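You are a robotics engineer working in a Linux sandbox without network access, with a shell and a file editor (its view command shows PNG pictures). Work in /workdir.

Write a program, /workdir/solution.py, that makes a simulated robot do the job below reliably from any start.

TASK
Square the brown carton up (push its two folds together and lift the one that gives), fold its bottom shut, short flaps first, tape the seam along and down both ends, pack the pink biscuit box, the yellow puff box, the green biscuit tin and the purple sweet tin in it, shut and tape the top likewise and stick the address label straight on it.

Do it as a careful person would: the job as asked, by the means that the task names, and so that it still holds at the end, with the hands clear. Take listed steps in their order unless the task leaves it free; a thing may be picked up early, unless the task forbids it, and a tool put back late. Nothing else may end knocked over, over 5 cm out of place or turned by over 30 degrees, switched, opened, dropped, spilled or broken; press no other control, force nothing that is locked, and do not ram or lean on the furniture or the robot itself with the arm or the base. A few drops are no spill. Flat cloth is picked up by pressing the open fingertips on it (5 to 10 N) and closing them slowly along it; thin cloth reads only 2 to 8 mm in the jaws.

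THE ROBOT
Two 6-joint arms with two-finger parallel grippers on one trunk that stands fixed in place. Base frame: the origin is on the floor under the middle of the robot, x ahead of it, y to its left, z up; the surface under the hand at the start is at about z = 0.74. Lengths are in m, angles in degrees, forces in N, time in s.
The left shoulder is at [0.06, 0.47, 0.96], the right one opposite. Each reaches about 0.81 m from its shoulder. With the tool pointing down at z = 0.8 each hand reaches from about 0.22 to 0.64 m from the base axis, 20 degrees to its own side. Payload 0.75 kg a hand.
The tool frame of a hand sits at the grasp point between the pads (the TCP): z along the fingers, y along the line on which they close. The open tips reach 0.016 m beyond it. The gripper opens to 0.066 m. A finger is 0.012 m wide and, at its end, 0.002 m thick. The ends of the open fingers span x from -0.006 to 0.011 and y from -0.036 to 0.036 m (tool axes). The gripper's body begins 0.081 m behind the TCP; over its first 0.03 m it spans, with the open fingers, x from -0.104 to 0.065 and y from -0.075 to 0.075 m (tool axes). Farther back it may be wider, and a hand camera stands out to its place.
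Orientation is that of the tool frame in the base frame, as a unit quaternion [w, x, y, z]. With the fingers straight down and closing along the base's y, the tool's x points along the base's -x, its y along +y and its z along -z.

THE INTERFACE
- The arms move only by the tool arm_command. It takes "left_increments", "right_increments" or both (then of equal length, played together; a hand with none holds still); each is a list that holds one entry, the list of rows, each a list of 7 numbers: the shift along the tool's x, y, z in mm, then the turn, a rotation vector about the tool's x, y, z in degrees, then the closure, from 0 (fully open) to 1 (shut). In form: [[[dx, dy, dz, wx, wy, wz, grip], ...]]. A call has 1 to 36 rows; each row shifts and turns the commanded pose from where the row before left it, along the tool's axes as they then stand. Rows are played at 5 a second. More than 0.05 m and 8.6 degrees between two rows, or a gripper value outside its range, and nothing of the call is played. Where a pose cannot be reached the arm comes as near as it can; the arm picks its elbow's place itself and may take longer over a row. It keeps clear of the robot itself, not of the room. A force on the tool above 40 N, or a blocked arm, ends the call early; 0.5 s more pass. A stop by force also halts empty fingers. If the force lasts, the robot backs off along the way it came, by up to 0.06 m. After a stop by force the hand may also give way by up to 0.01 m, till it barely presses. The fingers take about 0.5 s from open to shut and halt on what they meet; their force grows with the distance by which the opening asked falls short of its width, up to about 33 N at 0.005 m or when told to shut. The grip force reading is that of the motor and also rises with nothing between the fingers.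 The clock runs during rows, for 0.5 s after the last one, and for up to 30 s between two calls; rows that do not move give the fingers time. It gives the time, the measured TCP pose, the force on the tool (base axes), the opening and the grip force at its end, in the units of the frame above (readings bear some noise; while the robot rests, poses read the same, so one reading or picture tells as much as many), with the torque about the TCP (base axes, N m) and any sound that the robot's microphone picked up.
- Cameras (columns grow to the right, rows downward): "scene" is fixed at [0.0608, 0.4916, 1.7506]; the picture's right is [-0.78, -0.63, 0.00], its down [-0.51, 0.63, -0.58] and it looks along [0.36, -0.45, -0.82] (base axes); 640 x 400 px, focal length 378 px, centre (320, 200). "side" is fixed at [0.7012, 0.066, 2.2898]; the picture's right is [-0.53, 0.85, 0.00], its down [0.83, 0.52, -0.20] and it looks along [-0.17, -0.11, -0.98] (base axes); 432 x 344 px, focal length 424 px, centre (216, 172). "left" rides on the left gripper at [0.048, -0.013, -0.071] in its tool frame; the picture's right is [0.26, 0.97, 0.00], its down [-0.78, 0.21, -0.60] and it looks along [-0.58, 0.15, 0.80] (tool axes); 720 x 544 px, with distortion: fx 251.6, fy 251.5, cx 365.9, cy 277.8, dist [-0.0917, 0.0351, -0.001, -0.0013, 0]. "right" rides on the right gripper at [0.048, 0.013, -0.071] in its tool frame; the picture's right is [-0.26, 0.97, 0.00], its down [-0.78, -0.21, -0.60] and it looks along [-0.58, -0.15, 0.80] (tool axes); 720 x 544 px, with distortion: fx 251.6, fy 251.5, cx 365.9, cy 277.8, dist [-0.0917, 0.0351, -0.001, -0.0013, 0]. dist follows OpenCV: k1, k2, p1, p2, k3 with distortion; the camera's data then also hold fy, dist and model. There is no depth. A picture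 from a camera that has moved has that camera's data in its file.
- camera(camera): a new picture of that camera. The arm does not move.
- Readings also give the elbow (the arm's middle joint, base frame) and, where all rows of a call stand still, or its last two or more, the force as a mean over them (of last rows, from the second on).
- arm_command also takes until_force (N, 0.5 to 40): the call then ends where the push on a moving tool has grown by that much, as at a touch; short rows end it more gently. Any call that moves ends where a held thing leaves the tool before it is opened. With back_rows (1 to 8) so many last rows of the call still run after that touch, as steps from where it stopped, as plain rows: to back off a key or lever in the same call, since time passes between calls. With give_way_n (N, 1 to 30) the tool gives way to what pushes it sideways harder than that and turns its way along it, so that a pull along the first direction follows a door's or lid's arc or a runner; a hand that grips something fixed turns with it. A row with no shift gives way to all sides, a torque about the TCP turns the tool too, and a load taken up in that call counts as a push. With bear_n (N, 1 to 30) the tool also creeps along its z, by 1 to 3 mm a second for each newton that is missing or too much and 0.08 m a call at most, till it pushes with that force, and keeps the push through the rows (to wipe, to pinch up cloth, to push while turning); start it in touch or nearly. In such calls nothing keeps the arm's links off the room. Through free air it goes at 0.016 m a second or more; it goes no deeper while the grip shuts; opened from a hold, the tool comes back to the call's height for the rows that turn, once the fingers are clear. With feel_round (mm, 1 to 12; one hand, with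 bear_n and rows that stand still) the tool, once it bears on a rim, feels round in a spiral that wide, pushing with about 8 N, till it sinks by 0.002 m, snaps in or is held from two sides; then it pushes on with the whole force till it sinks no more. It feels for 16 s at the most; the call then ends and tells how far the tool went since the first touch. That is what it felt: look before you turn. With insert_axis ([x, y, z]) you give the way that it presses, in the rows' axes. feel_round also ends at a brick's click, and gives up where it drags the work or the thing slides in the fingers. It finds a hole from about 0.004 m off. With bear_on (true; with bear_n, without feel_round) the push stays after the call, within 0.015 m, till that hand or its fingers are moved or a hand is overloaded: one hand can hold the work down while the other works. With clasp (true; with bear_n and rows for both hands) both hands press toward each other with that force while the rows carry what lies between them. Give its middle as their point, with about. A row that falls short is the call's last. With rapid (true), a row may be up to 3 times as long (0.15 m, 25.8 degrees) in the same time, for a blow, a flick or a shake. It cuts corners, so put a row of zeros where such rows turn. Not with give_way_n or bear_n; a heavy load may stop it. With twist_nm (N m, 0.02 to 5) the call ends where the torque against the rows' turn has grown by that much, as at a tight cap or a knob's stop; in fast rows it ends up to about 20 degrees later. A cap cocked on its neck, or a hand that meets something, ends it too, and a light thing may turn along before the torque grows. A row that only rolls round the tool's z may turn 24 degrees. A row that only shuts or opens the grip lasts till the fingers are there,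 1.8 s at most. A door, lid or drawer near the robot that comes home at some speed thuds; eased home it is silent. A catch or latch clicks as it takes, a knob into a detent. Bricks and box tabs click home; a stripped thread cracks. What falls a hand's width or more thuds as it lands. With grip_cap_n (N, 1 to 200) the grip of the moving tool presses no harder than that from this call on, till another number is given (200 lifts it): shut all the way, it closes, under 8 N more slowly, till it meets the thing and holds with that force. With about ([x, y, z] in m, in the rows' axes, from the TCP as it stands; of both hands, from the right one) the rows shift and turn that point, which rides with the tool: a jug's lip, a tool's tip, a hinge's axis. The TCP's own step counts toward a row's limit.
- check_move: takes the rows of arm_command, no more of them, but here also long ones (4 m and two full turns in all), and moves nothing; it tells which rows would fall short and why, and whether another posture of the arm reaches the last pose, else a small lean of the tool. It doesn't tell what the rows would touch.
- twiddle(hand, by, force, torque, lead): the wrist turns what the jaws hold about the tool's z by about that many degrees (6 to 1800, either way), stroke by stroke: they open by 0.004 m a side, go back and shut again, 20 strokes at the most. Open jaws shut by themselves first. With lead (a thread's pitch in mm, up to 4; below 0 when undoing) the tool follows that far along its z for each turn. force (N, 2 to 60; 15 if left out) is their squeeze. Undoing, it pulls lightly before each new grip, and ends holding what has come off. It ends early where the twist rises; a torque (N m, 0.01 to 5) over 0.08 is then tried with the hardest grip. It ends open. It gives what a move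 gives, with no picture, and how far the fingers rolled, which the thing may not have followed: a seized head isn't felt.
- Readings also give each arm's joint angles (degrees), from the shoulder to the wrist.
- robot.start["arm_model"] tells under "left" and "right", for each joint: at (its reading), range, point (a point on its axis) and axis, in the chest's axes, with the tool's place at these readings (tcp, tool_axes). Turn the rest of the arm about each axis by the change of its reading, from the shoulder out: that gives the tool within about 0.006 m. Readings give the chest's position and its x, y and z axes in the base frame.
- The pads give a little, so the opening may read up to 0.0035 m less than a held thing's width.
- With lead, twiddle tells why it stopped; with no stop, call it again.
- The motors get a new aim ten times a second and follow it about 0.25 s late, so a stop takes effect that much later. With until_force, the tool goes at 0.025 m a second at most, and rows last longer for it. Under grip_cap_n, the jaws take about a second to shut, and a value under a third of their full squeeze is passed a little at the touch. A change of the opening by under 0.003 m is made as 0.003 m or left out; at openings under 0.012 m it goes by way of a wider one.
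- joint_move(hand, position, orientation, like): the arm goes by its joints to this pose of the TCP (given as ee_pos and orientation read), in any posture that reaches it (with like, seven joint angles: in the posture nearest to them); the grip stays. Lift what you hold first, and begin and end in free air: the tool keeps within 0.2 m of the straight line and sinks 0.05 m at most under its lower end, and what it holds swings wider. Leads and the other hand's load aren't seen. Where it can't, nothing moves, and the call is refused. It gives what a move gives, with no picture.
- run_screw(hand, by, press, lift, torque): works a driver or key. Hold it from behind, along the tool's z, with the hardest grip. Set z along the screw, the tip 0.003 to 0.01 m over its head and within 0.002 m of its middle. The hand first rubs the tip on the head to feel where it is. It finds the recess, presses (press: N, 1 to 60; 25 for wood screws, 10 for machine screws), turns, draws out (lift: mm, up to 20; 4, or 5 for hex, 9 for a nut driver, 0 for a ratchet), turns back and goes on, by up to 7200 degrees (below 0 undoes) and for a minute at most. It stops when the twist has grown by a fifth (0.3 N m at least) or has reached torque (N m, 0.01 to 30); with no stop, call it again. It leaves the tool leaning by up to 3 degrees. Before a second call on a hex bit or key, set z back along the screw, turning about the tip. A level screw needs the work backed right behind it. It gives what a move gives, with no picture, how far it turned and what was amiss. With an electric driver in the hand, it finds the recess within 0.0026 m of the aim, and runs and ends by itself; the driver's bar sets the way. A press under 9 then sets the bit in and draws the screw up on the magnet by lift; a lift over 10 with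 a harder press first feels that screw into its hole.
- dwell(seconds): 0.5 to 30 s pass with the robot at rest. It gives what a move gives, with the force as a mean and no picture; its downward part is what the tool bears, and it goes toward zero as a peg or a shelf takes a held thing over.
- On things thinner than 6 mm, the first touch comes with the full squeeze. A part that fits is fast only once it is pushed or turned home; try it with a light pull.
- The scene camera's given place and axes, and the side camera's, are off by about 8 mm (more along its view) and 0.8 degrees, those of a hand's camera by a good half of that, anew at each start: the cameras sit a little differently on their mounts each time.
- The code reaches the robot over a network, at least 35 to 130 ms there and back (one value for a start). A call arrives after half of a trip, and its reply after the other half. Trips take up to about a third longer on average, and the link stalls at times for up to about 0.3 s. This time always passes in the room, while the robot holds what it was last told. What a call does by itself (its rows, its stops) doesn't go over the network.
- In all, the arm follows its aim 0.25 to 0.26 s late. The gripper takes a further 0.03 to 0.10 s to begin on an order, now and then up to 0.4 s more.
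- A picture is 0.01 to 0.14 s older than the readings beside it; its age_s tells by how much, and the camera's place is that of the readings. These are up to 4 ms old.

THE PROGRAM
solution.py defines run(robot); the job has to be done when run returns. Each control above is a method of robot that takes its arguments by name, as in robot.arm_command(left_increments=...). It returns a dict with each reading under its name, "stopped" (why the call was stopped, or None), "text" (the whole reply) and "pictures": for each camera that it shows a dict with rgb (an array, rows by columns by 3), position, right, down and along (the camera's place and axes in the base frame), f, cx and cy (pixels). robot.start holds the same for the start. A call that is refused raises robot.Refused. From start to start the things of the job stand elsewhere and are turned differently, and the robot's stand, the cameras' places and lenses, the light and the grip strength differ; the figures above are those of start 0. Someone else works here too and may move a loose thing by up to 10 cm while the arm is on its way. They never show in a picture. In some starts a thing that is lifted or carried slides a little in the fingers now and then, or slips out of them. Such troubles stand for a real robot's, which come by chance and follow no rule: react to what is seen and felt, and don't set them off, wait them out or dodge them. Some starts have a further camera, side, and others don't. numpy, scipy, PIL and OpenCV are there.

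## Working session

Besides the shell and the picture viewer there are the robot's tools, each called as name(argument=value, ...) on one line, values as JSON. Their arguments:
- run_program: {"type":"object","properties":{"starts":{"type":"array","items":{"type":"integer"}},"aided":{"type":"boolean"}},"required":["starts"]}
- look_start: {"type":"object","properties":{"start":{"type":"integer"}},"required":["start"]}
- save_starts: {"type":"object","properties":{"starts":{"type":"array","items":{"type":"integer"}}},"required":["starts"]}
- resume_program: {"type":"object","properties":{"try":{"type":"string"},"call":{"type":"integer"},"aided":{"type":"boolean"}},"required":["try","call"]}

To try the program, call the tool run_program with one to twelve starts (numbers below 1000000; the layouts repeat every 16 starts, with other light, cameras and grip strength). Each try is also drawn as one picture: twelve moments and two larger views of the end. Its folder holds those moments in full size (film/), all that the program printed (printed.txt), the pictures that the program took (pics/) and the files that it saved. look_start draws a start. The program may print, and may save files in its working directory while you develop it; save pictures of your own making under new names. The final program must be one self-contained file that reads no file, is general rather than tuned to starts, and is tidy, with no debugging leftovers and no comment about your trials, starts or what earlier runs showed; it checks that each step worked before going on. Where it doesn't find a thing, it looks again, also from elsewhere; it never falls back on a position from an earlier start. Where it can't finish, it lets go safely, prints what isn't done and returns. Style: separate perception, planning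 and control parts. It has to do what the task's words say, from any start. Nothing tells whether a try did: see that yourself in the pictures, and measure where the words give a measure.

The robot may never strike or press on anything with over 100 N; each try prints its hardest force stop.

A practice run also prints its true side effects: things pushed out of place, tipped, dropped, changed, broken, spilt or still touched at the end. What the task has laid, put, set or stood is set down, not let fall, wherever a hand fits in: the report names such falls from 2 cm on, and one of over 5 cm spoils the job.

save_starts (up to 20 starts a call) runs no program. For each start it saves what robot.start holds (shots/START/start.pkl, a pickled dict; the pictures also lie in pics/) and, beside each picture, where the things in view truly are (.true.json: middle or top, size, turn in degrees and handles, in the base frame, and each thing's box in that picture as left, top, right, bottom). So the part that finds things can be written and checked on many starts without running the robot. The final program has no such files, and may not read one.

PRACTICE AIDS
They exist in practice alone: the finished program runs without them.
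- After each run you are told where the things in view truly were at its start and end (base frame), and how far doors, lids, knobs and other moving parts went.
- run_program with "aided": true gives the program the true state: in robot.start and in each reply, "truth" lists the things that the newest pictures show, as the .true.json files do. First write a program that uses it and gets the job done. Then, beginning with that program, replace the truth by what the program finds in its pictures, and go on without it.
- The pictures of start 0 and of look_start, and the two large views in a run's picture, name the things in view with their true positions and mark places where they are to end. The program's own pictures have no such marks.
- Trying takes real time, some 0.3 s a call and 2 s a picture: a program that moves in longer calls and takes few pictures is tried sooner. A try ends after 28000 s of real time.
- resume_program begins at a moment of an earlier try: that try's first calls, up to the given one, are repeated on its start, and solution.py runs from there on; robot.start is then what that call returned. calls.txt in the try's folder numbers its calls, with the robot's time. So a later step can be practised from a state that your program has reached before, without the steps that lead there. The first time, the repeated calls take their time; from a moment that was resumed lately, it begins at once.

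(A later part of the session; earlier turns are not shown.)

```bash
cd /workdir/dev; cat b_vision.py
```

```text
# ======================================================================
# Perception
# ======================================================================

BOXES, TINS = ("pink biscuit box", "yellow puff box"), ("green biscuit tin", "purple sweet tin")
GUN, LABEL = "tape gun", "address label"
CARD, FLAP, HALF_LENGTH, HALF_WIDTH, HALF_HEIGHT, SHORT_DROP = 0.0035, 0.075, 0.11, 0.075, 0.048, 0.004
BOX_SIZE, TIN_SIZE, BOARD = (0.09, 0.052, 0.036), (0.056, 0.056, 0.037), 0.008
LABEL_SIZE, FEEDER_TOP = (0.114, 0.076, 0.0004), TABLE + 0.075
GUN_MIDDLE = TABLE + 0.029
TABLE_TINT = np.array([-0.22, -0.2])      # log(red / green) and log(blue / green) in white light
FLAT = 88.0                               # shear of the flat carton
WORK_AREA = np.array([(0.1, -0.7), (0.85, 0.7)])
CALIBRATION_SPREAD = (0.7, 1, 1, 2.5, 2.5, 2.5, 3, 3, 5, 0.4, 0.4, 0.4)     # joints (degrees), mount (mm, degrees)
CORNERS = np.array([(x, y, z) for x in (-1, 1) for y in (-1, 1) for z in (-1, 1)], float)
RING = np.array([(cosd(a), sind(a), z) for z in (-1, 1) for a in range(0, 360, 15)])


def ramp(value, width):
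    return np.clip(value / width, -1, 1)


class View:
    """A hand camera's picture, freed of distortion, with the joint readings that place it."""

    def __init__(self, picture, arm, in_the_way=()):
        self.arm, self.read, self.in_the_way = arm, arm.read.copy(), in_the_way
        self.focal = np.array([picture["f"], picture["fy"]])
        self.centre = np.array([picture["cx"], picture["cy"]])
        lens = np.c_[np.r_[np.diag(self.focal), [[0, 0]]], np.r_[self.centre, 1]]
        rgb = cv2.undistort(np.ascontiguousarray(picture["rgb"]), lens, np.asarray(picture["dist"], float))
        rgb = cv2.GaussianBlur(rgb.astype(np.float32), (0, 0), 0.8) + 6
        self.light = rgb.mean(axis=2)
        self.raw_tint = np.log(rgb[..., ::2] / rgb[..., 1:2])

    @property
    def pose(self):
        return forward(self.arm.hand, self.read + self.arm.offsets) @ self.arm.mount

    @property
    def tint(self):
        unclipped = np.clip((258 - self.light[..., None]) / 25, 0, 1)
        return np.moveaxis(self.raw_tint - unclipped * self.arm.cast.astype(np.float32), 2, 0)

    @property
    def hidden(self):
        ahead = [solid[at(inv(self.pose), solid)[:, 2] > 0.04] for solid in self.in_the_way]
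        hulls = [cv2.convexHull(np.float32(self.project(solid)))[:, 0] for solid in ahead if len(solid)]
        return (paint(hulls, self.light.shape) > 0) | self.arm.blind

    @property
    def lit(self):
        return np.clip((self.light - 24) / 22, 0, 1) * ~self.hidden

    def project(self, points, camera=None):
        camera = self.pose if camera is None else camera
        local = (points - camera[:3, 3]) @ camera[:3, :3]
        return self.centre + self.focal * local[..., :2] / np.maximum(local[..., 2:], 0.02)

    def at_height(self, pixel, z):
        ray = self.pose[:3, :3] @ np.r_[(pixel - self.centre) / self.focal, 1]
        return self.pose[:3, 3] + ray * (z - self.pose[2, 3]) / min(ray[2], -0.05)


def sample(image, pixels):
    return map_coordinates(image, [pixels[..., 1], pixels[..., 0]], order=1)


def learn_camera(arm, views):
    """A camera's colour cast from the table's green, and the part of its picture that the fingers hide."""
    tints = np.vstack([view.raw_tint[::6, ::6][view.light[::6, ::6] > 80] for view in views])
    table = TABLE_TINT
    for width in (0.2, 0.15, 0.1, 0.07, 0.07):
        table = np.median(tints[np.linalg.norm(tints - table, axis=1) < width], axis=0)
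    arm.cast = table - TABLE_TINT
    dark = np.percentile([view.light for view in views], 65, axis=0) < 50
    arm.blind = cv2.dilate(cv2.morphologyEx(dark.astype(np.uint8), cv2.MORPH_OPEN, np.ones((5, 5))), np.ones((9, 9))) > 0


# Colour evidence: +1 on the thing, -1 on its surroundings, 0 where the picture doesn't tell.

def brown(view):
    red, blue = view.tint
    return ramp(np.minimum(red + 0.01, -0.1 - blue), 0.12) * view.lit


def pink(view):
    red, blue = view.tint
    return ramp(np.minimum(red - 0.02, np.minimum(blue + 0.08 + 0.35 * red, 0.9 * red + 0.05 - blue)), 0.08) * view.lit


def yellow(view):
    red, blue = view.tint
    return ramp(np.minimum(np.minimum(red + 0.1, -0.06 - blue), 3 * (0.02 - 0.3 * blue - red)), 0.1) * view.lit


def blue_or_orange(view):
    red, blue = view.tint
    return ramp(np.maximum(np.minimum(blue - 0.1, -0.2 - red), np.minimum(red + 0.03, -0.08 - blue)), 0.12) * view.lit


def white(view):
    red, blue = view.tint
    bright = view.light / np.percentile(view.light, 99.5) - 0.68
    return ramp(np.minimum(bright, np.minimum(red + 0.14, blue + 0.22)), 0.08) * ~view.hidden


def glare(view):
    red, blue = view.tint
    bright = view.light / np.percentile(view.light, 99.5) - 0.8
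    return ramp(np.minimum(bright, np.minimum(0.12 - np.abs(red - 0.03), 0.2 - np.abs(blue))), 0.06) * ~view.hidden


def block(T, size, centre=(0, 0, 0)):
    return at(T, CORNERS * size / 2 + centre)


def drum(T, size, centre=(0, 0, 0)):
    return at(T, RING * size / 2 + centre)


# Shapes, as convex solids. The goods and the label have their frame in the middle of their top.

def box_shape(T):
    return [block(T, BOX_SIZE, (0, 0, -BOX_SIZE[2] / 2))]


def tin_shape(T):
    return [drum(T, TIN_SIZE, (0, 0, -TIN_SIZE[2] / 2))]


def label_shape(T):
    return [block(T, LABEL_SIZE)]


def gun_shape(T):
    return [block(T, (0.15, 0.022, 0.023), (-0.079, -0.0175, 0)), drum(T, (0.11, 0.11, 0.047), (0.0367, 0.009, 0.002))]


class Carton:
    """The carton's place, its shear, and the angles of its upper flaps: near, far, left and right."""

    def __init__(self, stance, x, y, yaw, shear, flaps=(0, 0, 0, 0)):
        self.stance, self.x, self.y, self.yaw, self.shear = stance, x, y, yaw, shear
        self.flaps = np.array(flaps, float)

    @staticmethod
    def lying_on(base, shear):
        x, y, _ = at(base, -HALF_WIDTH * sind(shear) * Y)
        return Carton("lying", x, y, heading(base[:3, 0]), shear)

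    @staticmethod
    def standing(stance, place, flaps):
        return Carton(stance, *place[:2, 3], heading(place[:3, 0]), 0.0, flaps)

    def with_flaps(self, *flaps):
        return self.like(np.r_[self.numbers[:4], flaps])

    @property
    def numbers(self):
        return np.r_[self.x, self.y, self.yaw, self.shear, self.flaps]

    def like(self, numbers):
        return Carton(self.stance, *numbers[:4], numbers[4:8])

    @property
    def middle(self):
        """Frame in the middle of the walls: y along the long ones, z toward the upper opening."""
        if self.stance == "lying":
            return pose((self.x, self.y, TABLE + CARD + HALF_WIDTH * cosd(self.shear)), rot_z(self.yaw) @ rot_y(-90))
        legs = FLAP + 0.001 if self.stance == "bottom up" else 0.0025
        return flat_pose(self.x, self.y, self.yaw, TABLE + legs + HALF_HEIGHT)

    @property
    def base(self):
        """Frame on the table, in the middle of the wall that the carton lies on."""
        return flat_pose(self.x, self.y, self.yaw) @ pose(HALF_WIDTH * sind(self.shear) * Y)

    @property
    def rim(self):
        """Frame in the middle of the upper opening, level with the hinges of the long flaps."""
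        return self.middle @ pose(HALF_HEIGHT * Z)

    def solids(self):
        across = np.array([cosd(self.shear), -sind(self.shear), 0])
        outward = np.array([-X, X, np.cross(Z, across), np.cross(across, Z)])
        along = np.array([Y, Y, across, across])
        centres = np.array([-HALF_WIDTH * across, HALF_WIDTH * across, HALF_LENGTH * Y, -HALF_LENGTH * Y])
        centres = centres + outward * CARD / 2
        length = np.repeat([HALF_LENGTH, HALF_WIDTH], 2)[:, None]
        height = np.repeat([HALF_HEIGHT, HALF_HEIGHT - SHORT_DROP], 2)[:, None]
        panels = [(centres, along * length, outward * CARD / 2, height * Z)]
        for end, angles in ((1, self.flaps[:, None]), (-1, np.full((4, 1), 90.0 * (self.stance == "upright")))):
            way, face = end * cosd(angles) * Z - sind(angles) * outward, end * sind(angles) * Z + cosd(angles) * outward
            panels.append((centres + end * height * Z + way * FLAP / 2, along * (length - 0.003), face * CARD / 2,
                           way * FLAP / 2))
        centre, *halves = (np.vstack(part) for part in zip(*panels))
        return list(at(self.middle, centre[:, None] + CORNERS @ np.stack(halves, axis=1)))


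def paint(hulls, shape, scale=1.0):
    mask = np.zeros(shape, np.uint8)
    for hull in hulls:
        cv2.fillConvexPoly(mask, np.int32(np.clip(hull * scale, -2000, 2000) * 16), 1, shift=4)
    return mask


def hulls_of(view, solids, camera=None):
    """The picture's pixels of all corners, and for each solid the numbers of the corners on its outline."""
    pixels = view.project(np.vstack(solids), camera)
    starts = np.cumsum([0] + [len(solid) for solid in solids])
    return pixels, [a + cv2.convexHull(np.float32(pixels[a:b]), returnPoints=False)[:, 0]
                    for a, b in zip(starts, starts[1:])]


class Outline:
    """Points along a model's outline in a view, each matched with the nearest edge of the evidence."""

    def __init__(self, view, evidence, solids, camera, reach):
        pixels, hulls = hulls_of(view, solids, camera)
        first, second = np.concatenate(hulls), np.concatenate([np.roll(hull, -1) for hull in hulls])
        side = pixels[second] - pixels[first]
        length = np.linalg.norm(side, axis=1)
        counts = np.where(length > 3, np.minimum(np.ceil(length / 6), 80), 0).astype(int)
        edge = np.repeat(np.arange(len(first)), counts)
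        share = np.concatenate([(np.arange(n) + 0.5) / max(n, 1) for n in counts])[:, None]
        point = pixels[first[edge]] + share * side[edge]
        normal = side[edge, ::-1] * (1, -1) / length[edge, None]
        inside = np.all((point > 8) & (point < np.array(evidence.shape[::-1]) - 8), axis=1)
        free = inside & (sample(paint([pixels[h] for h in hulls], evidence.shape), point + 2 * normal) == 0)
        edge, share, point, normal = edge[free], share[free], point[free], normal[free]

        steps = np.arange(-reach - 4, reach + 5)
        profile = sample(evidence, point[:, None] + steps[:, None] * normal[:, None])
        count = 2 * reach + 2
        window = [profile[:, k:k + count] for k in range(8)]
        crossing = (window[3] > 0) & (window[4] <= 0) & (sum(window[:3]) > 1.0) & (sum(window[5:]) < -1.0)
        offset = steps[3:3 + count] + window[3] / np.maximum(window[3] - window[4], 1e-6)
        nearest = np.where(crossing, np.abs(offset), np.inf).argmin(axis=1)[:, None]
        found, offset = (np.take_along_axis(a, nearest, 1)[:, 0] for a in (crossing, offset))
        self.agree = int(np.sum(found & (np.abs(offset) < 2.5)))
        self.clash = int(np.sum(~(found & (np.abs(offset) < 2.5))
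                                & ((profile[:, reach] < -0.6) | (profile[:, reach + 8] > 0.6))))
        self.first, self.second = first[edge[found]], second[edge[found]]
        self.share, self.normal = share[found], normal[found]
        self.target = point[found] + offset[found, None] * self.normal

    def misses(self, pixels):
        point = pixels[self.first] * (1 - self.share) + pixels[self.second] * self.share
        return np.sum((point - self.target) * self.normal, axis=1)


def fit_outline(views, evidence, shape, start, spread, cameras=None, reaches=(24, 14, 8, 4, 3), prior=None):
    """The numbers that lay a shape's outline on the edges seen, and how many points agree and clash."""
    start, spread = np.asarray(start, float), np.asarray(spread, float)
    prior = start if prior is None else prior
    free = np.flatnonzero(spread)
    fixed_cameras = [view.pose for view in views]
    cameras = cameras or (lambda numbers: fixed_cameras)

    def numbers_of(steps):
        return prior + np.bincount(free, steps * spread[free], len(start))

    def outlines_of(numbers, reach):
        return [Outline(view, image, shape(numbers), camera, reach)
                for view, image, camera in zip(views, evidence, cameras(numbers))]

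    def misses(steps):
        numbers = numbers_of(steps)
        corners = np.vstack(shape(numbers))
        return np.concatenate([outline.misses(view.project(corners, camera))
                               for outline, view, camera in zip(outlines, views, cameras(numbers))])

    steps = (start - prior)[free] / spread[free]
    for reach in reaches:
        outlines, noise = outlines_of(numbers_of(steps), reach), max(1.0, reach / 5)
        for _ in range(3):
            miss = misses(steps)
            slope = np.array([misses(steps + 0.01 * e) - miss for e in np.eye(len(free))]) / 0.01
            weighted = slope / (noise ** 2 + miss ** 2) / 8
            steps = steps - np.linalg.solve(weighted @ slope.T + np.eye(len(free)), weighted @ miss + steps)
    outlines = outlines_of(numbers_of(steps), 4)
    return numbers_of(steps), sum(o.agree for o in outlines), sum(o.clash for o in outlines)


def best_overlap(views, evidence, shape, candidates, steps):
    """The best of some candidates by how much of the evidence they cover, improved by a pattern search."""
    small = [cv2.resize(image, None, fx=0.25, fy=0.25, interpolation=cv2.INTER_AREA) for image in evidence]
    cameras = [view.pose for view in views]

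    def overlap(numbers):
        solids, total = shape(numbers), 0.0
        for view, image, camera in zip(views, small, cameras):
            pixels, hulls = hulls_of(view, solids, camera)
            total += float(np.vdot(image, paint([pixels[h] - 1.5 for h in hulls], image.shape, 0.25)))
        return total

    score, best = max(((overlap(c), np.asarray(c, float)) for c in candidates), key=lambda pair: pair[0])
    for scale in (1.0, 0.5, 0.25):
        for _ in range(12):
            before = score
            for step in (sign * scale * row for row in np.diag(steps) if row.any() for sign in (1, -1)):
                trial = overlap(best + step)
                if trial > score:
                    score, best = trial, best + step
            if score == before:
                break
    return best


def blobs(view, evidence, z, count=3):
    """Where the largest patches of evidence lie on the table, if they are at a height z."""
    mask = cv2.morphologyEx(np.uint8(evidence > 0.3), cv2.MORPH_OPEN, np.ones((3, 3)))
    _, _, stats, centres = cv2.connectedComponentsWithStats(cv2.morphologyEx(mask, cv2.MORPH_CLOSE, np.ones((7, 7))))
    places = [view.at_height(centres[k], z)[:2] for k in 1 + np.argsort(-stats[1:, 4]) if stats[k, 4] > 60]
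    return [p for p in places if np.all((p > WORK_AREA[0]) & (p < WORK_AREA[1]))][:count]


def fits_well(agree, clash, least=40):
    return agree >= least and clash <= 0.35 * agree


def calibrate(views):
    """Find both arms' joint offsets and camera mounts from views of the flat carton, and return that carton."""
    arms = list(dict.fromkeys(view.arm for view in views))
    for arm in arms:
        learn_camera(arm, [view for view in views if view.arm is arm])
    evidence = [brown(view) for view in views]
    flat = Carton("lying", 0, 0, 0, FLAT)

    def shape(numbers):
        return flat.like(numbers).solids()

    def cameras(numbers):
        errors = dict(zip(arms, numbers[8:].reshape(-1, 12)))
        mounts = {arm: camera_mount(arm.hand) @ small_pose(errors[arm][6:]) for arm in arms}
        return [forward(v.arm.hand, v.read + errors[v.arm][:6]) @ mounts[v.arm] for v in views]

    places = [p for view, image in zip(views, evidence) for p in blobs(view, image, TABLE, 1)]
    if not places:
        return None
    candidates = [(*np.median(places, axis=0), yaw, *flat.numbers[3:]) for yaw in range(-90, 90, 15)]
    rough = best_overlap(views, evidence, shape, candidates, (0.02, 0.02, 6, 0, 0, 0, 0, 0))
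    numbers, agree, clash = fit_outline(
        views, evidence, shape, np.r_[rough, np.zeros(12 * len(arms))],
        np.r_[0.04, 0.04, 8, np.zeros(5), np.tile(CALIBRATION_SPREAD, len(arms))], cameras, (50, 36, 24, 14, 8, 6, 4, 3))
    if not fits_well(agree, 2 * clash, 30 * len(views)):
        return None
    for arm, errors in zip(arms, numbers[8:].reshape(-1, 12)):
        arm.offsets, arm.mount = errors[:6], camera_mount(arm.hand) @ small_pose(errors[6:])
    return flat.like(numbers)


def find_carton(views, guesses, spread):
    """The carton as whichever guess fits the views best once it is adjusted within a spread, or None."""
    evidence, found = [brown(view) for view in views], []
    for guess in guesses:
        def shape(numbers):
            return guess.like(numbers).solids()

        shifts = [np.r_[x, y, np.zeros(6)] for x in (0, -0.06, 0.06) for y in (0, -0.06, 0.06)]
        steps = np.r_[0.016, 0.016, 6, spread[0] / 2, np.zeros(4)]
        rough = best_overlap(views, evidence, shape, guess.numbers + np.array(shifts), steps)
        for start in (guess.numbers, rough):
            numbers, agree, clash = fit_outline(views, evidence, shape, start, np.r_[0.03, 0.03, 10, spread])
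            found.append((agree - clash, agree, clash, guess.like(numbers)))
    _, agree, clash, carton = max(found, key=lambda entry: entry[0])
    return carton if fits_well(agree, clash, 50 * len(views)) else None


def find_shape(view, colour, shape_at, height, period, expected=None, glossy=False):
    """The frame of a thing that lies flat with that frame at a known height, or None."""
    def shape(numbers):
        return shape_at(flat_pose(*numbers, height))

    own = colour(view)
    evidence, found = [np.maximum(own, glare(view)) if glossy else own], []
    starts = [best_overlap([view], evidence, shape, [(*place, yaw) for yaw in range(-period // 2, period // 2, 15)],
                           (0.012, 0.012, 8)) for place in blobs(view, own, height, 4)]
    if expected is not None:
        starts.append((*expected[:2, 3], heading(expected[:3, 0])))
    for start in starts:
        numbers, agree, clash = fit_outline([view], evidence, shape, start, (0.01, 0.01, 8), reaches=(20, 12, 8, 4, 3))
        pixels, hulls = hulls_of(view, shape(numbers))
        if fits_well(agree, clash, 25) and np.mean(own[paint([pixels[h] for h in hulls], own.shape) > 0] > 0.3) > 0.2:
            found.append((agree - 2 * clash, *numbers))
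    if not found:
        return None
    _, x, y, yaw = max(found)
    return flat_pose(x, y, wrap(yaw, period), height)


def from_above(view, image, frame, half, step):
    """An image of a view as it lies on the plane of a frame; x grows with the rows and y with the columns."""
    axes = [np.arange(-h, h + step / 2, step) for h in half]
    grid = np.stack([*np.meshgrid(*axes, indexing="ij"), np.zeros([len(axis) for axis in axes])], axis=-1)
    pixels = np.float32(view.project(at(frame, grid)))
    return cv2.remap(np.float32(image), pixels[..., 0], pixels[..., 1], cv2.INTER_LINEAR)


def find_tin(view, purple, height):
    """The frame of the purple or the green tin, found by the golden rim of its lid, or None."""
    red, blue = view.tint
    middle = pose(view.at_height(view.centre * (1, 0.6), height))
    gold, lid = (from_above(view, image * view.lit, middle, (0.25, 0.25), 0.001) for image in (red - blue, blue))
    ridge = np.clip(cv2.morphologyEx(gold, cv2.MORPH_TOPHAT, np.ones((7, 7))) / 0.25, 0, 1)
    radius = np.hypot(*np.mgrid[-36:37, -36:37])
    rim, around, inside = (np.float32(m / m.sum()) for m in (abs(radius - 26.5) < 1.2, abs(radius - 33) < 2, radius < 20))
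    score = cv2.filter2D(ridge, -1, rim - around) * ((cv2.filter2D(lid, -1, inside) > 0) == purple)
    best = np.unravel_index(score.argmax(), score.shape)
    return shifted(middle, np.r_[np.array(best) / 1000 - 0.25, 0]) if score[best] > 0.42 else None


def find_thing(view, name, expected=None, floor=TABLE + BOARD):
    if name in BOXES:
        colour = pink if "pink" in name else yellow
        return find_shape(view, colour, box_shape, floor + BOX_SIZE[2], 180, expected, glossy=True)
    if name in TINS:
        return find_tin(view, "purple" in name, floor + TIN_SIZE[2])
    if name == GUN:
        return find_shape(view, blue_or_orange, gun_shape, GUN_MIDDLE, 360, expected)
    return find_shape(view, white, label_shape, FEEDER_TOP, 180, expected)


def tape_cover(view, face, half):
    """For each 2 mm along a strip on a face: 1 if tape lies on it, 0 if it is bare, and nan if it can't be told."""
    red, blue = view.tint
    gold, lit, light = (from_above(view, image, face, (0.06, half), 0.002) for image in (red - blue, view.lit, view.light))
    card = np.r_[0:10, 51:61]
    strip = slice(27, 34)
    clear = (lit[strip].min(axis=0) > 0.5) & (light[strip].max(axis=0) < 235) & (lit[card].mean(axis=0) > 0.3)
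    richer = gold[strip].min(axis=0) - np.sum(gold[card] * lit[card], axis=0) / (lit[card].sum(axis=0) + 1e-6)
    return np.where(clear, richer > 0.12, np.nan)
```

```bash
cd /workdir/dev; cat b_zplan.py; cat z_run.py; cat harness.py
```

```text
# ======================================================================
# Planning: free routes
# ======================================================================

PARK = np.array([20, 0, 100, 0, 80, 20.0])
WRIST_UP, WRIST_FLIPPED = np.array([(0, 0, 90, 0, 999, 0), (0, 0, 90, 0, -999, 0)])
LOW_THINGS = FEEDER_TOP
CLEARANCE = 0.025
HAND_OUTLINE = np.array([(x, side * y, z) for side in (1, -1) for x, y, z in (
    (0.003, 0.012, 0.017), (0.003, 0.036, 0.017), (0.003, 0.05, -0.035),                                # fingers
    (0.033, 0.075, -0.081), (-0.033, 0.075, -0.081), (0.033, 0.075, -0.103), (-0.033, 0.075, -0.103),   # rail
    (0.065, 0.02, -0.07), (-0.06, 0.02, -0.085), (-0.115, 0.02, -0.089), (-0.115, 0.02, -0.15),         # camera, stalk
    (0.035, 0.035, -0.2), (-0.035, 0.035, -0.2))])                                                      # wrist


class Obstacle:
    """The box, or the upright drum, round some points that are given in a frame."""

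    def __init__(self, frame, points, is_drum=False):
        self.into, self.is_drum = inv(frame), is_drum
        low, high = np.min(points, axis=0), np.max(points, axis=0)
        self.centre, self.half = (low + high) / 2, (high - low) / 2

    def distance(self, points):
        local = np.abs(at(self.into, points) - self.centre)
        if self.is_drum:
            local[..., 0], local[..., 1] = np.hypot(local[..., 0], local[..., 1]), 0
        beyond = local - self.half
        return np.min(np.linalg.norm(np.maximum(beyond, 0), axis=-1) + np.minimum(beyond.max(axis=-1), 0), axis=-1)


def posture_for(hand, poses, present, offsets):
    """Joint angles for the first pose from which the others can be passed with room to spare."""
    def merit(start):
        q, room = start, room_in_joints(start, offsets)
        for A, B in zip(poses, poses[1:]):
            for t in np.linspace(0.125, 1, 8):
                if room > 0:
                    q, before = inverse(hand, blend(A, B, t), q), q
                    room = min(room, room_in_joints(q, offsets), 75 - np.abs(q - before).max() if q is not None else -90)
        return min(room, 10) - np.abs(start - present).sum() / 200, room

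    options = [inverse(hand, poses[0], wrist) for wrist in (WRIST_UP, WRIST_FLIPPED)]
    if options[0] is not None:
        best = max(options, key=merit)
        if merit(best)[1] > 0:
            return best
    raise Trouble(f"the {hand} hand cannot work from {np.round(poses[0][:3, 3], 3)}")


def outline_along(hand, outline, route, count=8):
    joints = np.vstack([route[:1]] + [np.linspace(a, b, count + 1)[1:] for a, b in zip(route, route[1:])])
    return np.array([at(forward(hand, q), outline) for q in joints])


def find_route(hand, outline, start, end, obstacles):
    """Joint waypoints to an end that keep clear of the low things, the trunk and the obstacles."""
    def intrusion(route):
        points = outline_along(hand, outline, route, 24 // (len(route) - 1))
        wrist = points[:, np.flatnonzero(HAND_OUTLINE[:, 2] == -HAND_LENGTH)].mean(axis=1)
        gaps = np.array([points[..., 2].min(axis=1) - LOW_THINGS, np.maximum(wrist[:, 0] - 0.17, wrist[:, 2] - 0.93),
                         points[..., 0].min(axis=1) - 0.08] + [obstacle.distance(points) for obstacle in obstacles])
        way = np.r_[0, np.cumsum(np.linalg.norm(np.diff(points[:, 0], axis=0), axis=1))]
        wanted = np.minimum(CLEARANCE, np.minimum(gaps[:, :1] + 0.1 * way, gaps[:, -1:] + 0.1 * (way[-1] - way)) - 0.004)
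        return np.sum(np.maximum(wanted - gaps, 0))

    def cost(vias):
        route = np.vstack([start, vias, end])
        inside = intrusion(route) + sum(max(0, 5 - room_in_joints(q)) for q in vias)
        return inside + 1e-4 * np.abs(np.diff(route, axis=0)).max(axis=1).sum(), inside

    if intrusion(np.array([start, end])) == 0:
        return [end]
    chance = np.random.default_rng(0)
    vias = np.linspace(start, end, 4)[1:3]
    least = cost(vias)
    for attempt in range(900):
        spread = np.array([10, 14, 14, 20, 20, 25]) * chance.choice([0.3, 1, 2])
        trial = vias + chance.normal(size=(chance.choice([1, 2]), 6)) * spread * (chance.random((2, 6)) < 0.5)
        if cost(trial) < least:
            vias, least = trial, cost(trial)
        if least[1] == 0 and attempt > 120:
            break
    if least[1] > 0.02:
        raise Trouble(f"the {hand} hand finds no free way")
    return [*vias, end]


def pass_freely(routes):
    """Whether the hands stay apart however they move along their routes."""
    left, right = (outline_along(hand, HAND_OUTLINE, np.array(routes[hand])).reshape(-1, 3) for hand in SIDE)
    return np.linalg.norm(left[:, None] - right, axis=2).min() > 0.06


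# ======================================================================
# Planning: hand poses for the work
# ======================================================================

END_WALL = HALF_LENGTH + CARD
ROLLER_RADIUS = 0.011
ROLLER = pose((0.140, -0.051, 0.001), np.c_[(-cosd(55), -sind(55), 0), (0, 0, 1), (cosd(145), sind(145), 0)])
GUN_GRASP = pose((-0.040, -0.018, 0.001), tool(0, 0, 180))
GUN_NOSE = np.array((0.14, -0.051, -0.029))
GUN_LOAD = (0.42, at(inv(GUN_GRASP), (0.02, 0, 0)))
GUN_OUTLINE = np.vstack([block(inv(GUN_GRASP), (0.03, 0.03, 0.056), ROLLER[:3, 3]),
                         *(solid[::3] for solid in gun_shape(inv(GUN_GRASP)))])


def touch(point, R, contact=(0, 0, 0.017)):
    """The tool pose that has a point of the hand at a point."""
    return pose(np.asarray(point, float) - R @ contact, R)


def aim_tool(z, x):
    y = unit(np.cross(z, x))
    return np.c_[np.cross(y, unit(z)), y, unit(z)]


def raised(T, height):
    return shifted(T, height * Z)


def within_reach(hand, T, reach=0.578):
    """The pose leant about the fingertips toward the shoulder as far as the arm needs."""
    tip = at(T, (0, 0, TIP))
    axis = unit(np.cross(-T[:3, 2], shoulder(hand) - tip))
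    for lean in np.arange(0, 60, 0.5):
        leant = about(tip, rot_vec(axis * lean)) @ T
        if np.linalg.norm(at(leant, (0, 0, -HAND_LENGTH)) - shoulder(hand)) < reach:
            break
    return leant


def viewpoint(hand, target, azimuth, tilt, distance):
    """A pose from which the hand's camera sees a target past the fingers, leant further where the reach asks it."""
    R, eye = tool(azimuth, tilt), camera_mount(hand)[:3, 3]
    T = pose(np.asarray(target) - R @ (eye + distance * unit((-0.17, 0, 1))), R)
    axis = unit(np.cross(-T[:3, 2], shoulder(hand) - target))
    for lean in range(0, 60, 2):
        leant = about(target, rot_vec(axis * lean)) @ T
        if np.linalg.norm(at(leant, (0, 0, -HAND_LENGTH)) - shoulder(hand)) < 0.57:
            break
    return leant


# In the frame Carton.base, while the carton lies on a long wall:

def on_flat_carton(hand):
    return touch((-0.03, 0.14 * SIDE[hand] - HALF_WIDTH, 0.009), tool(0, 0), FINGERTIP)


def at_low_fold(tilt=25, up=0.0):
    """The left fingertips on the table, as a stop for the fold that stays down."""
    return touch((0, END_WALL, 0.011 * sind(tilt) + up), tool(-90, tilt), (-0.003, 0, 0.017))


def rising_fold(angle):
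    """Where the right fold is once the short walls have risen by an angle."""
    return np.array([0, -HALF_LENGTH - 2 * HALF_WIDTH * cosd(angle), CARD + 2 * HALF_WIDTH * sind(angle)])


def in_rising_fold(angle, opening=0.02):
    """The inner right fingertip between the layers of that fold; the outer one, on the table, gives it its height."""
    return touch(rising_fold(angle), tool(90, 20, 90), (0.0025, opening / 2 + 0.002, 0.017))


def round_rising_fold(angle, up=0.0, opening=0.055, tilt=25):
    """The right hand with one finger beside that fold and one over it."""
    fold = rising_fold(angle)
    between = np.array([0, cosd(tilt), sind(tilt)])
    face = np.array([0, -sind(angle), -cosd(angle)]) if angle > 90 - tilt else -between
    height = fold[2] + CARD + up - opening / 2 * between[2]
    middle = np.linalg.solve(np.array([X, Z, face]), (0, height, CARD + (fold + opening / 2 * between) @ face))
    return touch(middle, tool(90, tilt, 90), FINGERTIP)


# In the frame Carton.rim:

def pinching_short_flap(hand, shear):
    s = SIDE[hand]
    R = rot_y(-90).T @ tool(0, 58)
    return pose((0, s * HALF_LENGTH, 0), rot_z(-shear)) @ pose((0.005, s * 0.002, 0.0315), R)


def on_flap(angle, radius, off=CARD):
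    """How far inward and how far up from its hinge a point on a flap's outer face lies."""
    return radius * sind(angle) - off * cosd(angle), radius * cosd(angle) + off * sind(angle)


def over_short_wall(hand, inward, up):
    """Fingers open along the seam, the inner one at a place counted from the short flap's hinge."""
    s, R = SIDE[hand], tool(0, 15)
    inner = (0.0025, -s * (FULL_OPENING / 2 + 0.001), 0.017)
    return touch((0.022, s * (HALF_LENGTH - inward), up - SHORT_DROP), R, inner)


def on_long_flap(hand, angle, radius=0.052, off=CARD):
    """Shut fingertips on the outer face of a long flap; the left hand has the far one."""
    s = SIDE[hand]
    inward, up = on_flap(angle, radius, off)
    return touch((s * (HALF_WIDTH - inward), 0.002 * s, up), rot_y(12 * s) @ tool(-90 * s, 32, 90 - 90 * s))


def inside_long_flap(hand, angle, radius=0.055):
    """Shut fingertips on the inner face of a long flap that leans outward by an angle; the right hand has the far one."""
    s = SIDE[hand]
    inward, up = on_flap(-angle, radius, -0.003)
    return touch((-s * (HALF_WIDTH - inward), 0.002 * s, up), rot_y(-10 * (hand == "right")) @ tool(-90 * s, 35, 0))


def astride_seam(up):
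    return touch((0, 0.045, up), tool(-90, 42), (0.008, 0, 0.017))


def beside_seam(up):
    return touch((0.058, 0.055, up), aim_tool((-0.55, -0.35, -0.76), -X))


def with_roller(along, up, pitch):
    """The hand's pose for a place of the gun's roller over the seam."""
    return pose((0, along, up), rot_z(90) @ rot_y(pitch)) @ inv(ROLLER) @ GUN_GRASP


def on_end_wall(hand, height, rise, roll, swing=0.0, off=0.0):
    """Shut fingertips on an end wall, the hand rising from them at an angle and rolled about the wall's normal."""
    s = SIDE[hand]
    R = rot_z(swing) @ rot_x(s * rise) @ rot_y(roll) @ tool(-90 * s, 90)
    return touch((0, s * (END_WALL + off + 0.002), height), R, FINGERTIP)


def laying_label(along, up, across=-0.031):
    return touch((across, along, up), tool(90, 62, 90), FINGERTIP)


def on_label(along, up, across=-0.031):
    return touch((across, along, up), tool(-90, 35), (0.008, 0, 0.017))


# In the frames of the other things:

def pinching_label(along, up, tilt=55):
    return touch((along, 0, up), tool(0, tilt, 90), FINGERTIP)


def gripping_goods(name):
    return touch((0, 0, -0.016), tool(0, 12 * (name != TINS[1])), FINGERTIP)


def place_in_carton(name):
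    """Where a thing's top is to end, in the frame Carton.rim: boxes side by side, and a tin on each."""
    side = 1 if name in (BOXES[0], TINS[0]) else -1
    floor = 0.005 - 2 * HALF_HEIGHT
    if name in BOXES:
        return pose((side * 0.032, 0, floor + BOX_SIZE[2] + 0.006), rot_y(-11 * side) @ rot_z(-90))
    return pose((side * 0.032, 0, floor + BOX_SIZE[2] + TIN_SIZE[2] + 0.005), rot_x(-5))


def gun_raising(lying):
    """Hand poses that stand the gun up while its nose stays on the table."""
    nose = at(lying, GUN_NOSE)
    upright = pose(nose, rot_z(heading(lying[:3, 0]) / 2 + 145)) @ inv(ROLLER)
    poses = []
    for t in np.linspace(0.1, 1, 13):
        R = blend(lying, upright, t)[:3, :3]
        poses.append(touch(nose + Z * 0.013 * np.sqrt(max(0, 1 - R[2, 2] ** 2)), R, GUN_NOSE) @ GUN_GRASP)
    return poses


def gun_grasp(gun, offsets):
    """The grasp of the lying gun's handle, leant as little as the wrist allows, and a pose above it."""
    for lean in range(6, 14):
        grasp = gun @ pose(GUN_GRASP[:3, 3], rot_x(lean) @ GUN_GRASP[:3, :3])
        if room_in_joints(inverse("right", grasp, WRIST_FLIPPED), offsets) > 3:
            break
    return grasp, gun @ pose(GUN_GRASP[:3, 3], rot_x(lean + 6) @ GUN_GRASP[:3, :3]) @ pose(-0.13 * Z)


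def roomiest(places, hand_poses, things):
    """The first place at which hands keep well clear of the things on the table, or else the clearest."""
    here = np.eye(4)
    handle, roll = gun_shape(here)
    obstacles = [Obstacle(things[GUN], handle), Obstacle(things[GUN], roll, True),
                 Obstacle(things[LABEL], [(-0.057, -0.06, -0.075), (0.086, 0.06, 0)]),
                 *(Obstacle(things[name], box_shape(here)[0]) for name in BOXES),
                 *(Obstacle(things[name], tin_shape(here)[0], True) for name in TINS)]
    points = np.vstack([at(T, HAND_OUTLINE) for T in hand_poses])
    return max(places, key=lambda place: min(0.018, *(o.distance(at(place, points)) for o in obstacles)))


def run(robot):
    job = Job(robot)
    steps = job.steps()
    for number, (what, step) in enumerate(steps):
        for _ in range(3):
            try:
                step()
                break
            except (Trouble, robot.Refused) as trouble:
                print(f"Trouble in trying to {what}: {trouble}")
                with suppress(Trouble, robot.Refused):
                    job.let_go()
        else:
            print("Not done:", "; ".join(what for what, _ in steps[number:]))
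            return
    print("The carton is packed, taped and labelled.")


# ---- development harness (not part of the final program)
import pickle, os, sys, time, traceback, json, functools
np.set_printoptions(precision=3, suppress=True, linewidth=220)
LOG = open('log.txt', 'w')
def log(*a): print(*a, file=LOG, flush=True)
class Tap:
    def __init__(s, robot): s.r = robot; s.start = robot.start; s.Refused = robot.Refused; s.n = 0; s.truth = {}; s.clock = robot.start.get('clock', 0); s.see(robot.start); s.last = robot.start
    def see(s, r):
        s.clock = r.get('clock', s.clock)
        for t in r.get('truth') or []: s.truth[t['name']] = dict(t, at=s.clock)
    def __getattr__(s, name):
        def f(**k):
            r = getattr(s.r, name)(**k); s.n += 1; s.see(r)
            if name != 'camera': s.last = r
            extra = [l for l in r['text'].split('\n') if l and not l.startswith(('left_', 'right_', 'chest', 'clock', 'right joints', 'left joints', 'stops so far', 'taken'))]
            if extra: log('      !', s.n, r.get('clock'), ' | '.join(extra)[:260])
            return r
        return f
TAP = None; JOB = None; VIEWS = []; REC = []
def true_carton():
    T = TAP.truth
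    if 'brown carton' not in T: return ''
    c = T['brown carton']; s = ''
    if 'brown carton back wall' in T:
        s = f"mid {((np.array(c['centre']) + T['brown carton back wall']['centre']) / 2).round(3)} "
    s += f"yaw {wrap(c.get('yaw', 0) + 90):.1f} tilt {c.get('tilt')} "
    for n, t in sorted(T.items()):
        if 'now' in t: s += ''.join(w[0] for w in n.split()[2:]) + ('=' if t['at'] >= TAP.clock - 1.0 else '~') + f"{t['now']:.0f} "
    return s
def true_thing(name):
    t = TAP.truth.get('blue tape gun' if name == GUN else name)
    return f"true {t['centre']} yaw {t['yaw']} tilt {t.get('tilt')}" if t else ''
def _spy_vision():
    g = globals(); fc, ft, vi, fw, tc = find_carton, find_thing, View.__init__, fits_well, tape_cover; last = [None]
    def init(s, picture, arm, *a):
        vi(s, picture, arm, *a); s.n = TAP.n
        VIEWS.append(dict(n=s.n, hand=arm.hand, read=s.read, in_the_way=s.in_the_way, truth=dict(TAP.truth), width=arm.width))
    def fits(a, c, least=40): last[0] = (a, c, least); return fw(a, c, least)
    def carton(views, guesses, spread, *a, **k):
        t0 = time.time(); c = fc(views, guesses, spread, *a, **k); ns = [v.n for v in views]
        VIEWS[-1]['carton'] = (ns, [(x.stance, x.numbers) for x in guesses], spread, c and (c.stance, c.numbers))
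        log('    carton', ns, c and (c.stance, c.numbers[:2].round(3).tolist(), c.numbers[2:].round().astype(int).tolist()), last[0], f'{time.time()-t0:.1f}s |', true_carton()); return c
    def thing(view, name, *a, **k):
        T = ft(view, name, *a, **k); log('    thing', view.n, name, None if T is None else (T[:3, 3], round(heading(T[:3, 0]))), true_thing(name)); return T
    def cover(view, *a):
        r = tc(view, *a); log('    tape', view.n, ''.join('?' if np.isnan(x) else '#' if x else '.' for x in r)); return r
    View.__init__ = init; g.update(find_carton=carton, find_thing=thing, fits_well=fits, tape_cover=cover)
def _spy_job():
    quiet = ('spread_of_hands', 'bend', 'reach_folds', 'dab', 'steps', 'expect', 'push_both', 'look', 'see_carton', 'see_thing')
    for name, f in list(vars(Job).items()):
        if callable(f) and not name.startswith('_') and name not in quiet:
            def wrap_(f, name):
                @functools.wraps(f)
                def g(s, *a, **k):
                    log(f'  > {name} {a[0] if a and isinstance(a[0], str) else ""} call {TAP.n} t={TAP.clock:.0f}'); save(f'{TAP.n:03d}')
                    try: return f(s, *a, **k)
                    except (Trouble, TAP.Refused) as e:
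                        if not hasattr(e, 'told'):
                            e.told = 1; log('  TROUBLE', TAP.n, e, [(x.name, x.lineno) for x in traceback.extract_tb(e.__traceback__) if x.name != 'g'][:4]); status()
                        raise
                return g
            setattr(Job, name, wrap_(f, name))
    send = Body.send
    def spy(b, steps, options):
        r = send(b, steps, options); fr = [x for x in traceback.extract_stack() if hasattr(Job, x.name) and x.name != '__init__']
        where = (fr[-1].name, fr[-1].lineno) if fr else None
        REC.append((TAP.n, TAP.clock, where, r, {h: dict(pose=a.pose, goal=a.goal, push=a.push.copy(), width=a.width, F=TAP.last.get(h + '_wrist_force'), q=a.joints) for h, a in b.arms.items() if h in steps}))
        if FILM and where and where[0] in FILM and FILM_FROM <= TAP.n: snap(where[0], FILM_CAMS)
        if TAP.n >= LAST_CALL: raise SystemExit
        return r
    Body.send = spy
FILM = (); FILM_CAMS = ('scene',); FILM_FROM = 0; LAST_CALL = 9999
def status(tag=''):
    for h, a in JOB.body.arms.items():
        if a.aim is not None: log('   ', TAP.n, tag, h[0], 'p', a.pose[:3, 3], 'err', ((a.pose - a.goal)[:3, 3] * 1000).round(1), 'F', TAP.last.get(h + '_wrist_force'), 'w', a.width)
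def snap(tag, cams=('scene',)):
    for c in cams: TAP.camera(camera=c)
    log('    snap', TAP.n, tag, true_carton(), TAP.truth.get('brown carton right wall', {}).get('centre'))
def save(tag):
    b = JOB.body; r = b.robot; b.robot = None
    for a in b.arms.values(): a.blind = np.packbits(a.blind) if np.ndim(a.blind) == 2 else a.blind
    def plain(o):
        if isinstance(o, (Body, Arm, Carton, Obstacle, Job)): return ('@', type(o).__name__, plain(vars(o)))
        if isinstance(o, dict): return {k: plain(v) for k, v in o.items()}
        return o
    pickle.dump((TAP.n, STEP[0], plain(JOB), TAP.truth), open(f'state_{tag}.pkl', 'wb')); b.robot = r
    for a in b.arms.values(): a.blind = np.unpackbits(a.blind).reshape(544, 720) > 0 if np.ndim(a.blind) == 1 else a.blind
def revive(o):
    if isinstance(o, tuple) and o and isinstance(o[0], str) and o[0] == '@':
        c = globals()[o[1]]; x = Arm('left') if c is Arm else c.__new__(c); x.__dict__.update(revive(o[2]))
        if c is Arm and np.ndim(x.blind) == 1: x.blind = np.unpackbits(x.blind).reshape(544, 720) > 0
        return x
    return {k: revive(v) for k, v in o.items()} if isinstance(o, dict) else o
STEP = [0]; RESUME = None; STOP = None; FIRST = None; TRIES = 3; EXPERIMENT = None
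final_run = run
def run(robot):
    global TAP, JOB
    TAP = Tap(robot); _spy_vision(); _spy_job(); JOB = Job(TAP); first = 0
    if RESUME:
        TAP.n, first, state, truth = pickle.load(open(RESUME, 'rb')); TAP.truth = {**truth, **TAP.truth}; old = revive(state)
        JOB.body.__dict__.update({k: v for k, v in vars(old.body).items() if k != 'robot'})
        JOB.__dict__.update({k: v for k, v in vars(old).items() if k not in ('body', 'left', 'right')}); JOB.left, JOB.right = JOB.body.arms.values()
        if len(JOB.right.held): JOB.right.held = GUN_OUTLINE
    try:
        if EXPERIMENT: EXPERIMENT(JOB)
        else:
            steps = JOB.steps(); every = Job.steps; count = {}
            def numbered(i, what, step):
                def f():
                    STEP[0] = i; count[i] = count.get(i, 0) + 1; log(f'== {i} {what}')
                    if count[i] > TRIES: raise SystemExit
                    return step()
                return what, f
            JOB.steps = lambda: [numbered(i, *s) for i, s in enumerate(steps)][first if FIRST is None else FIRST:STOP]
            real = Job; js = JOB.steps; del JOB.__dict__['steps']; real.steps = lambda s: js(); new = Job.__new__; Job.__init__ = lambda s, r: None; Job.__new__ = lambda c, *a: JOB
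            final_run(TAP)
    except SystemExit: log('gave up')
    except Exception: log(traceback.format_exc()); print('EXC')
    log('end', TAP.n, TAP.clock, true_carton())
    pickle.dump((REC, VIEWS), open('rec.pkl', 'wb')); save('end')
```

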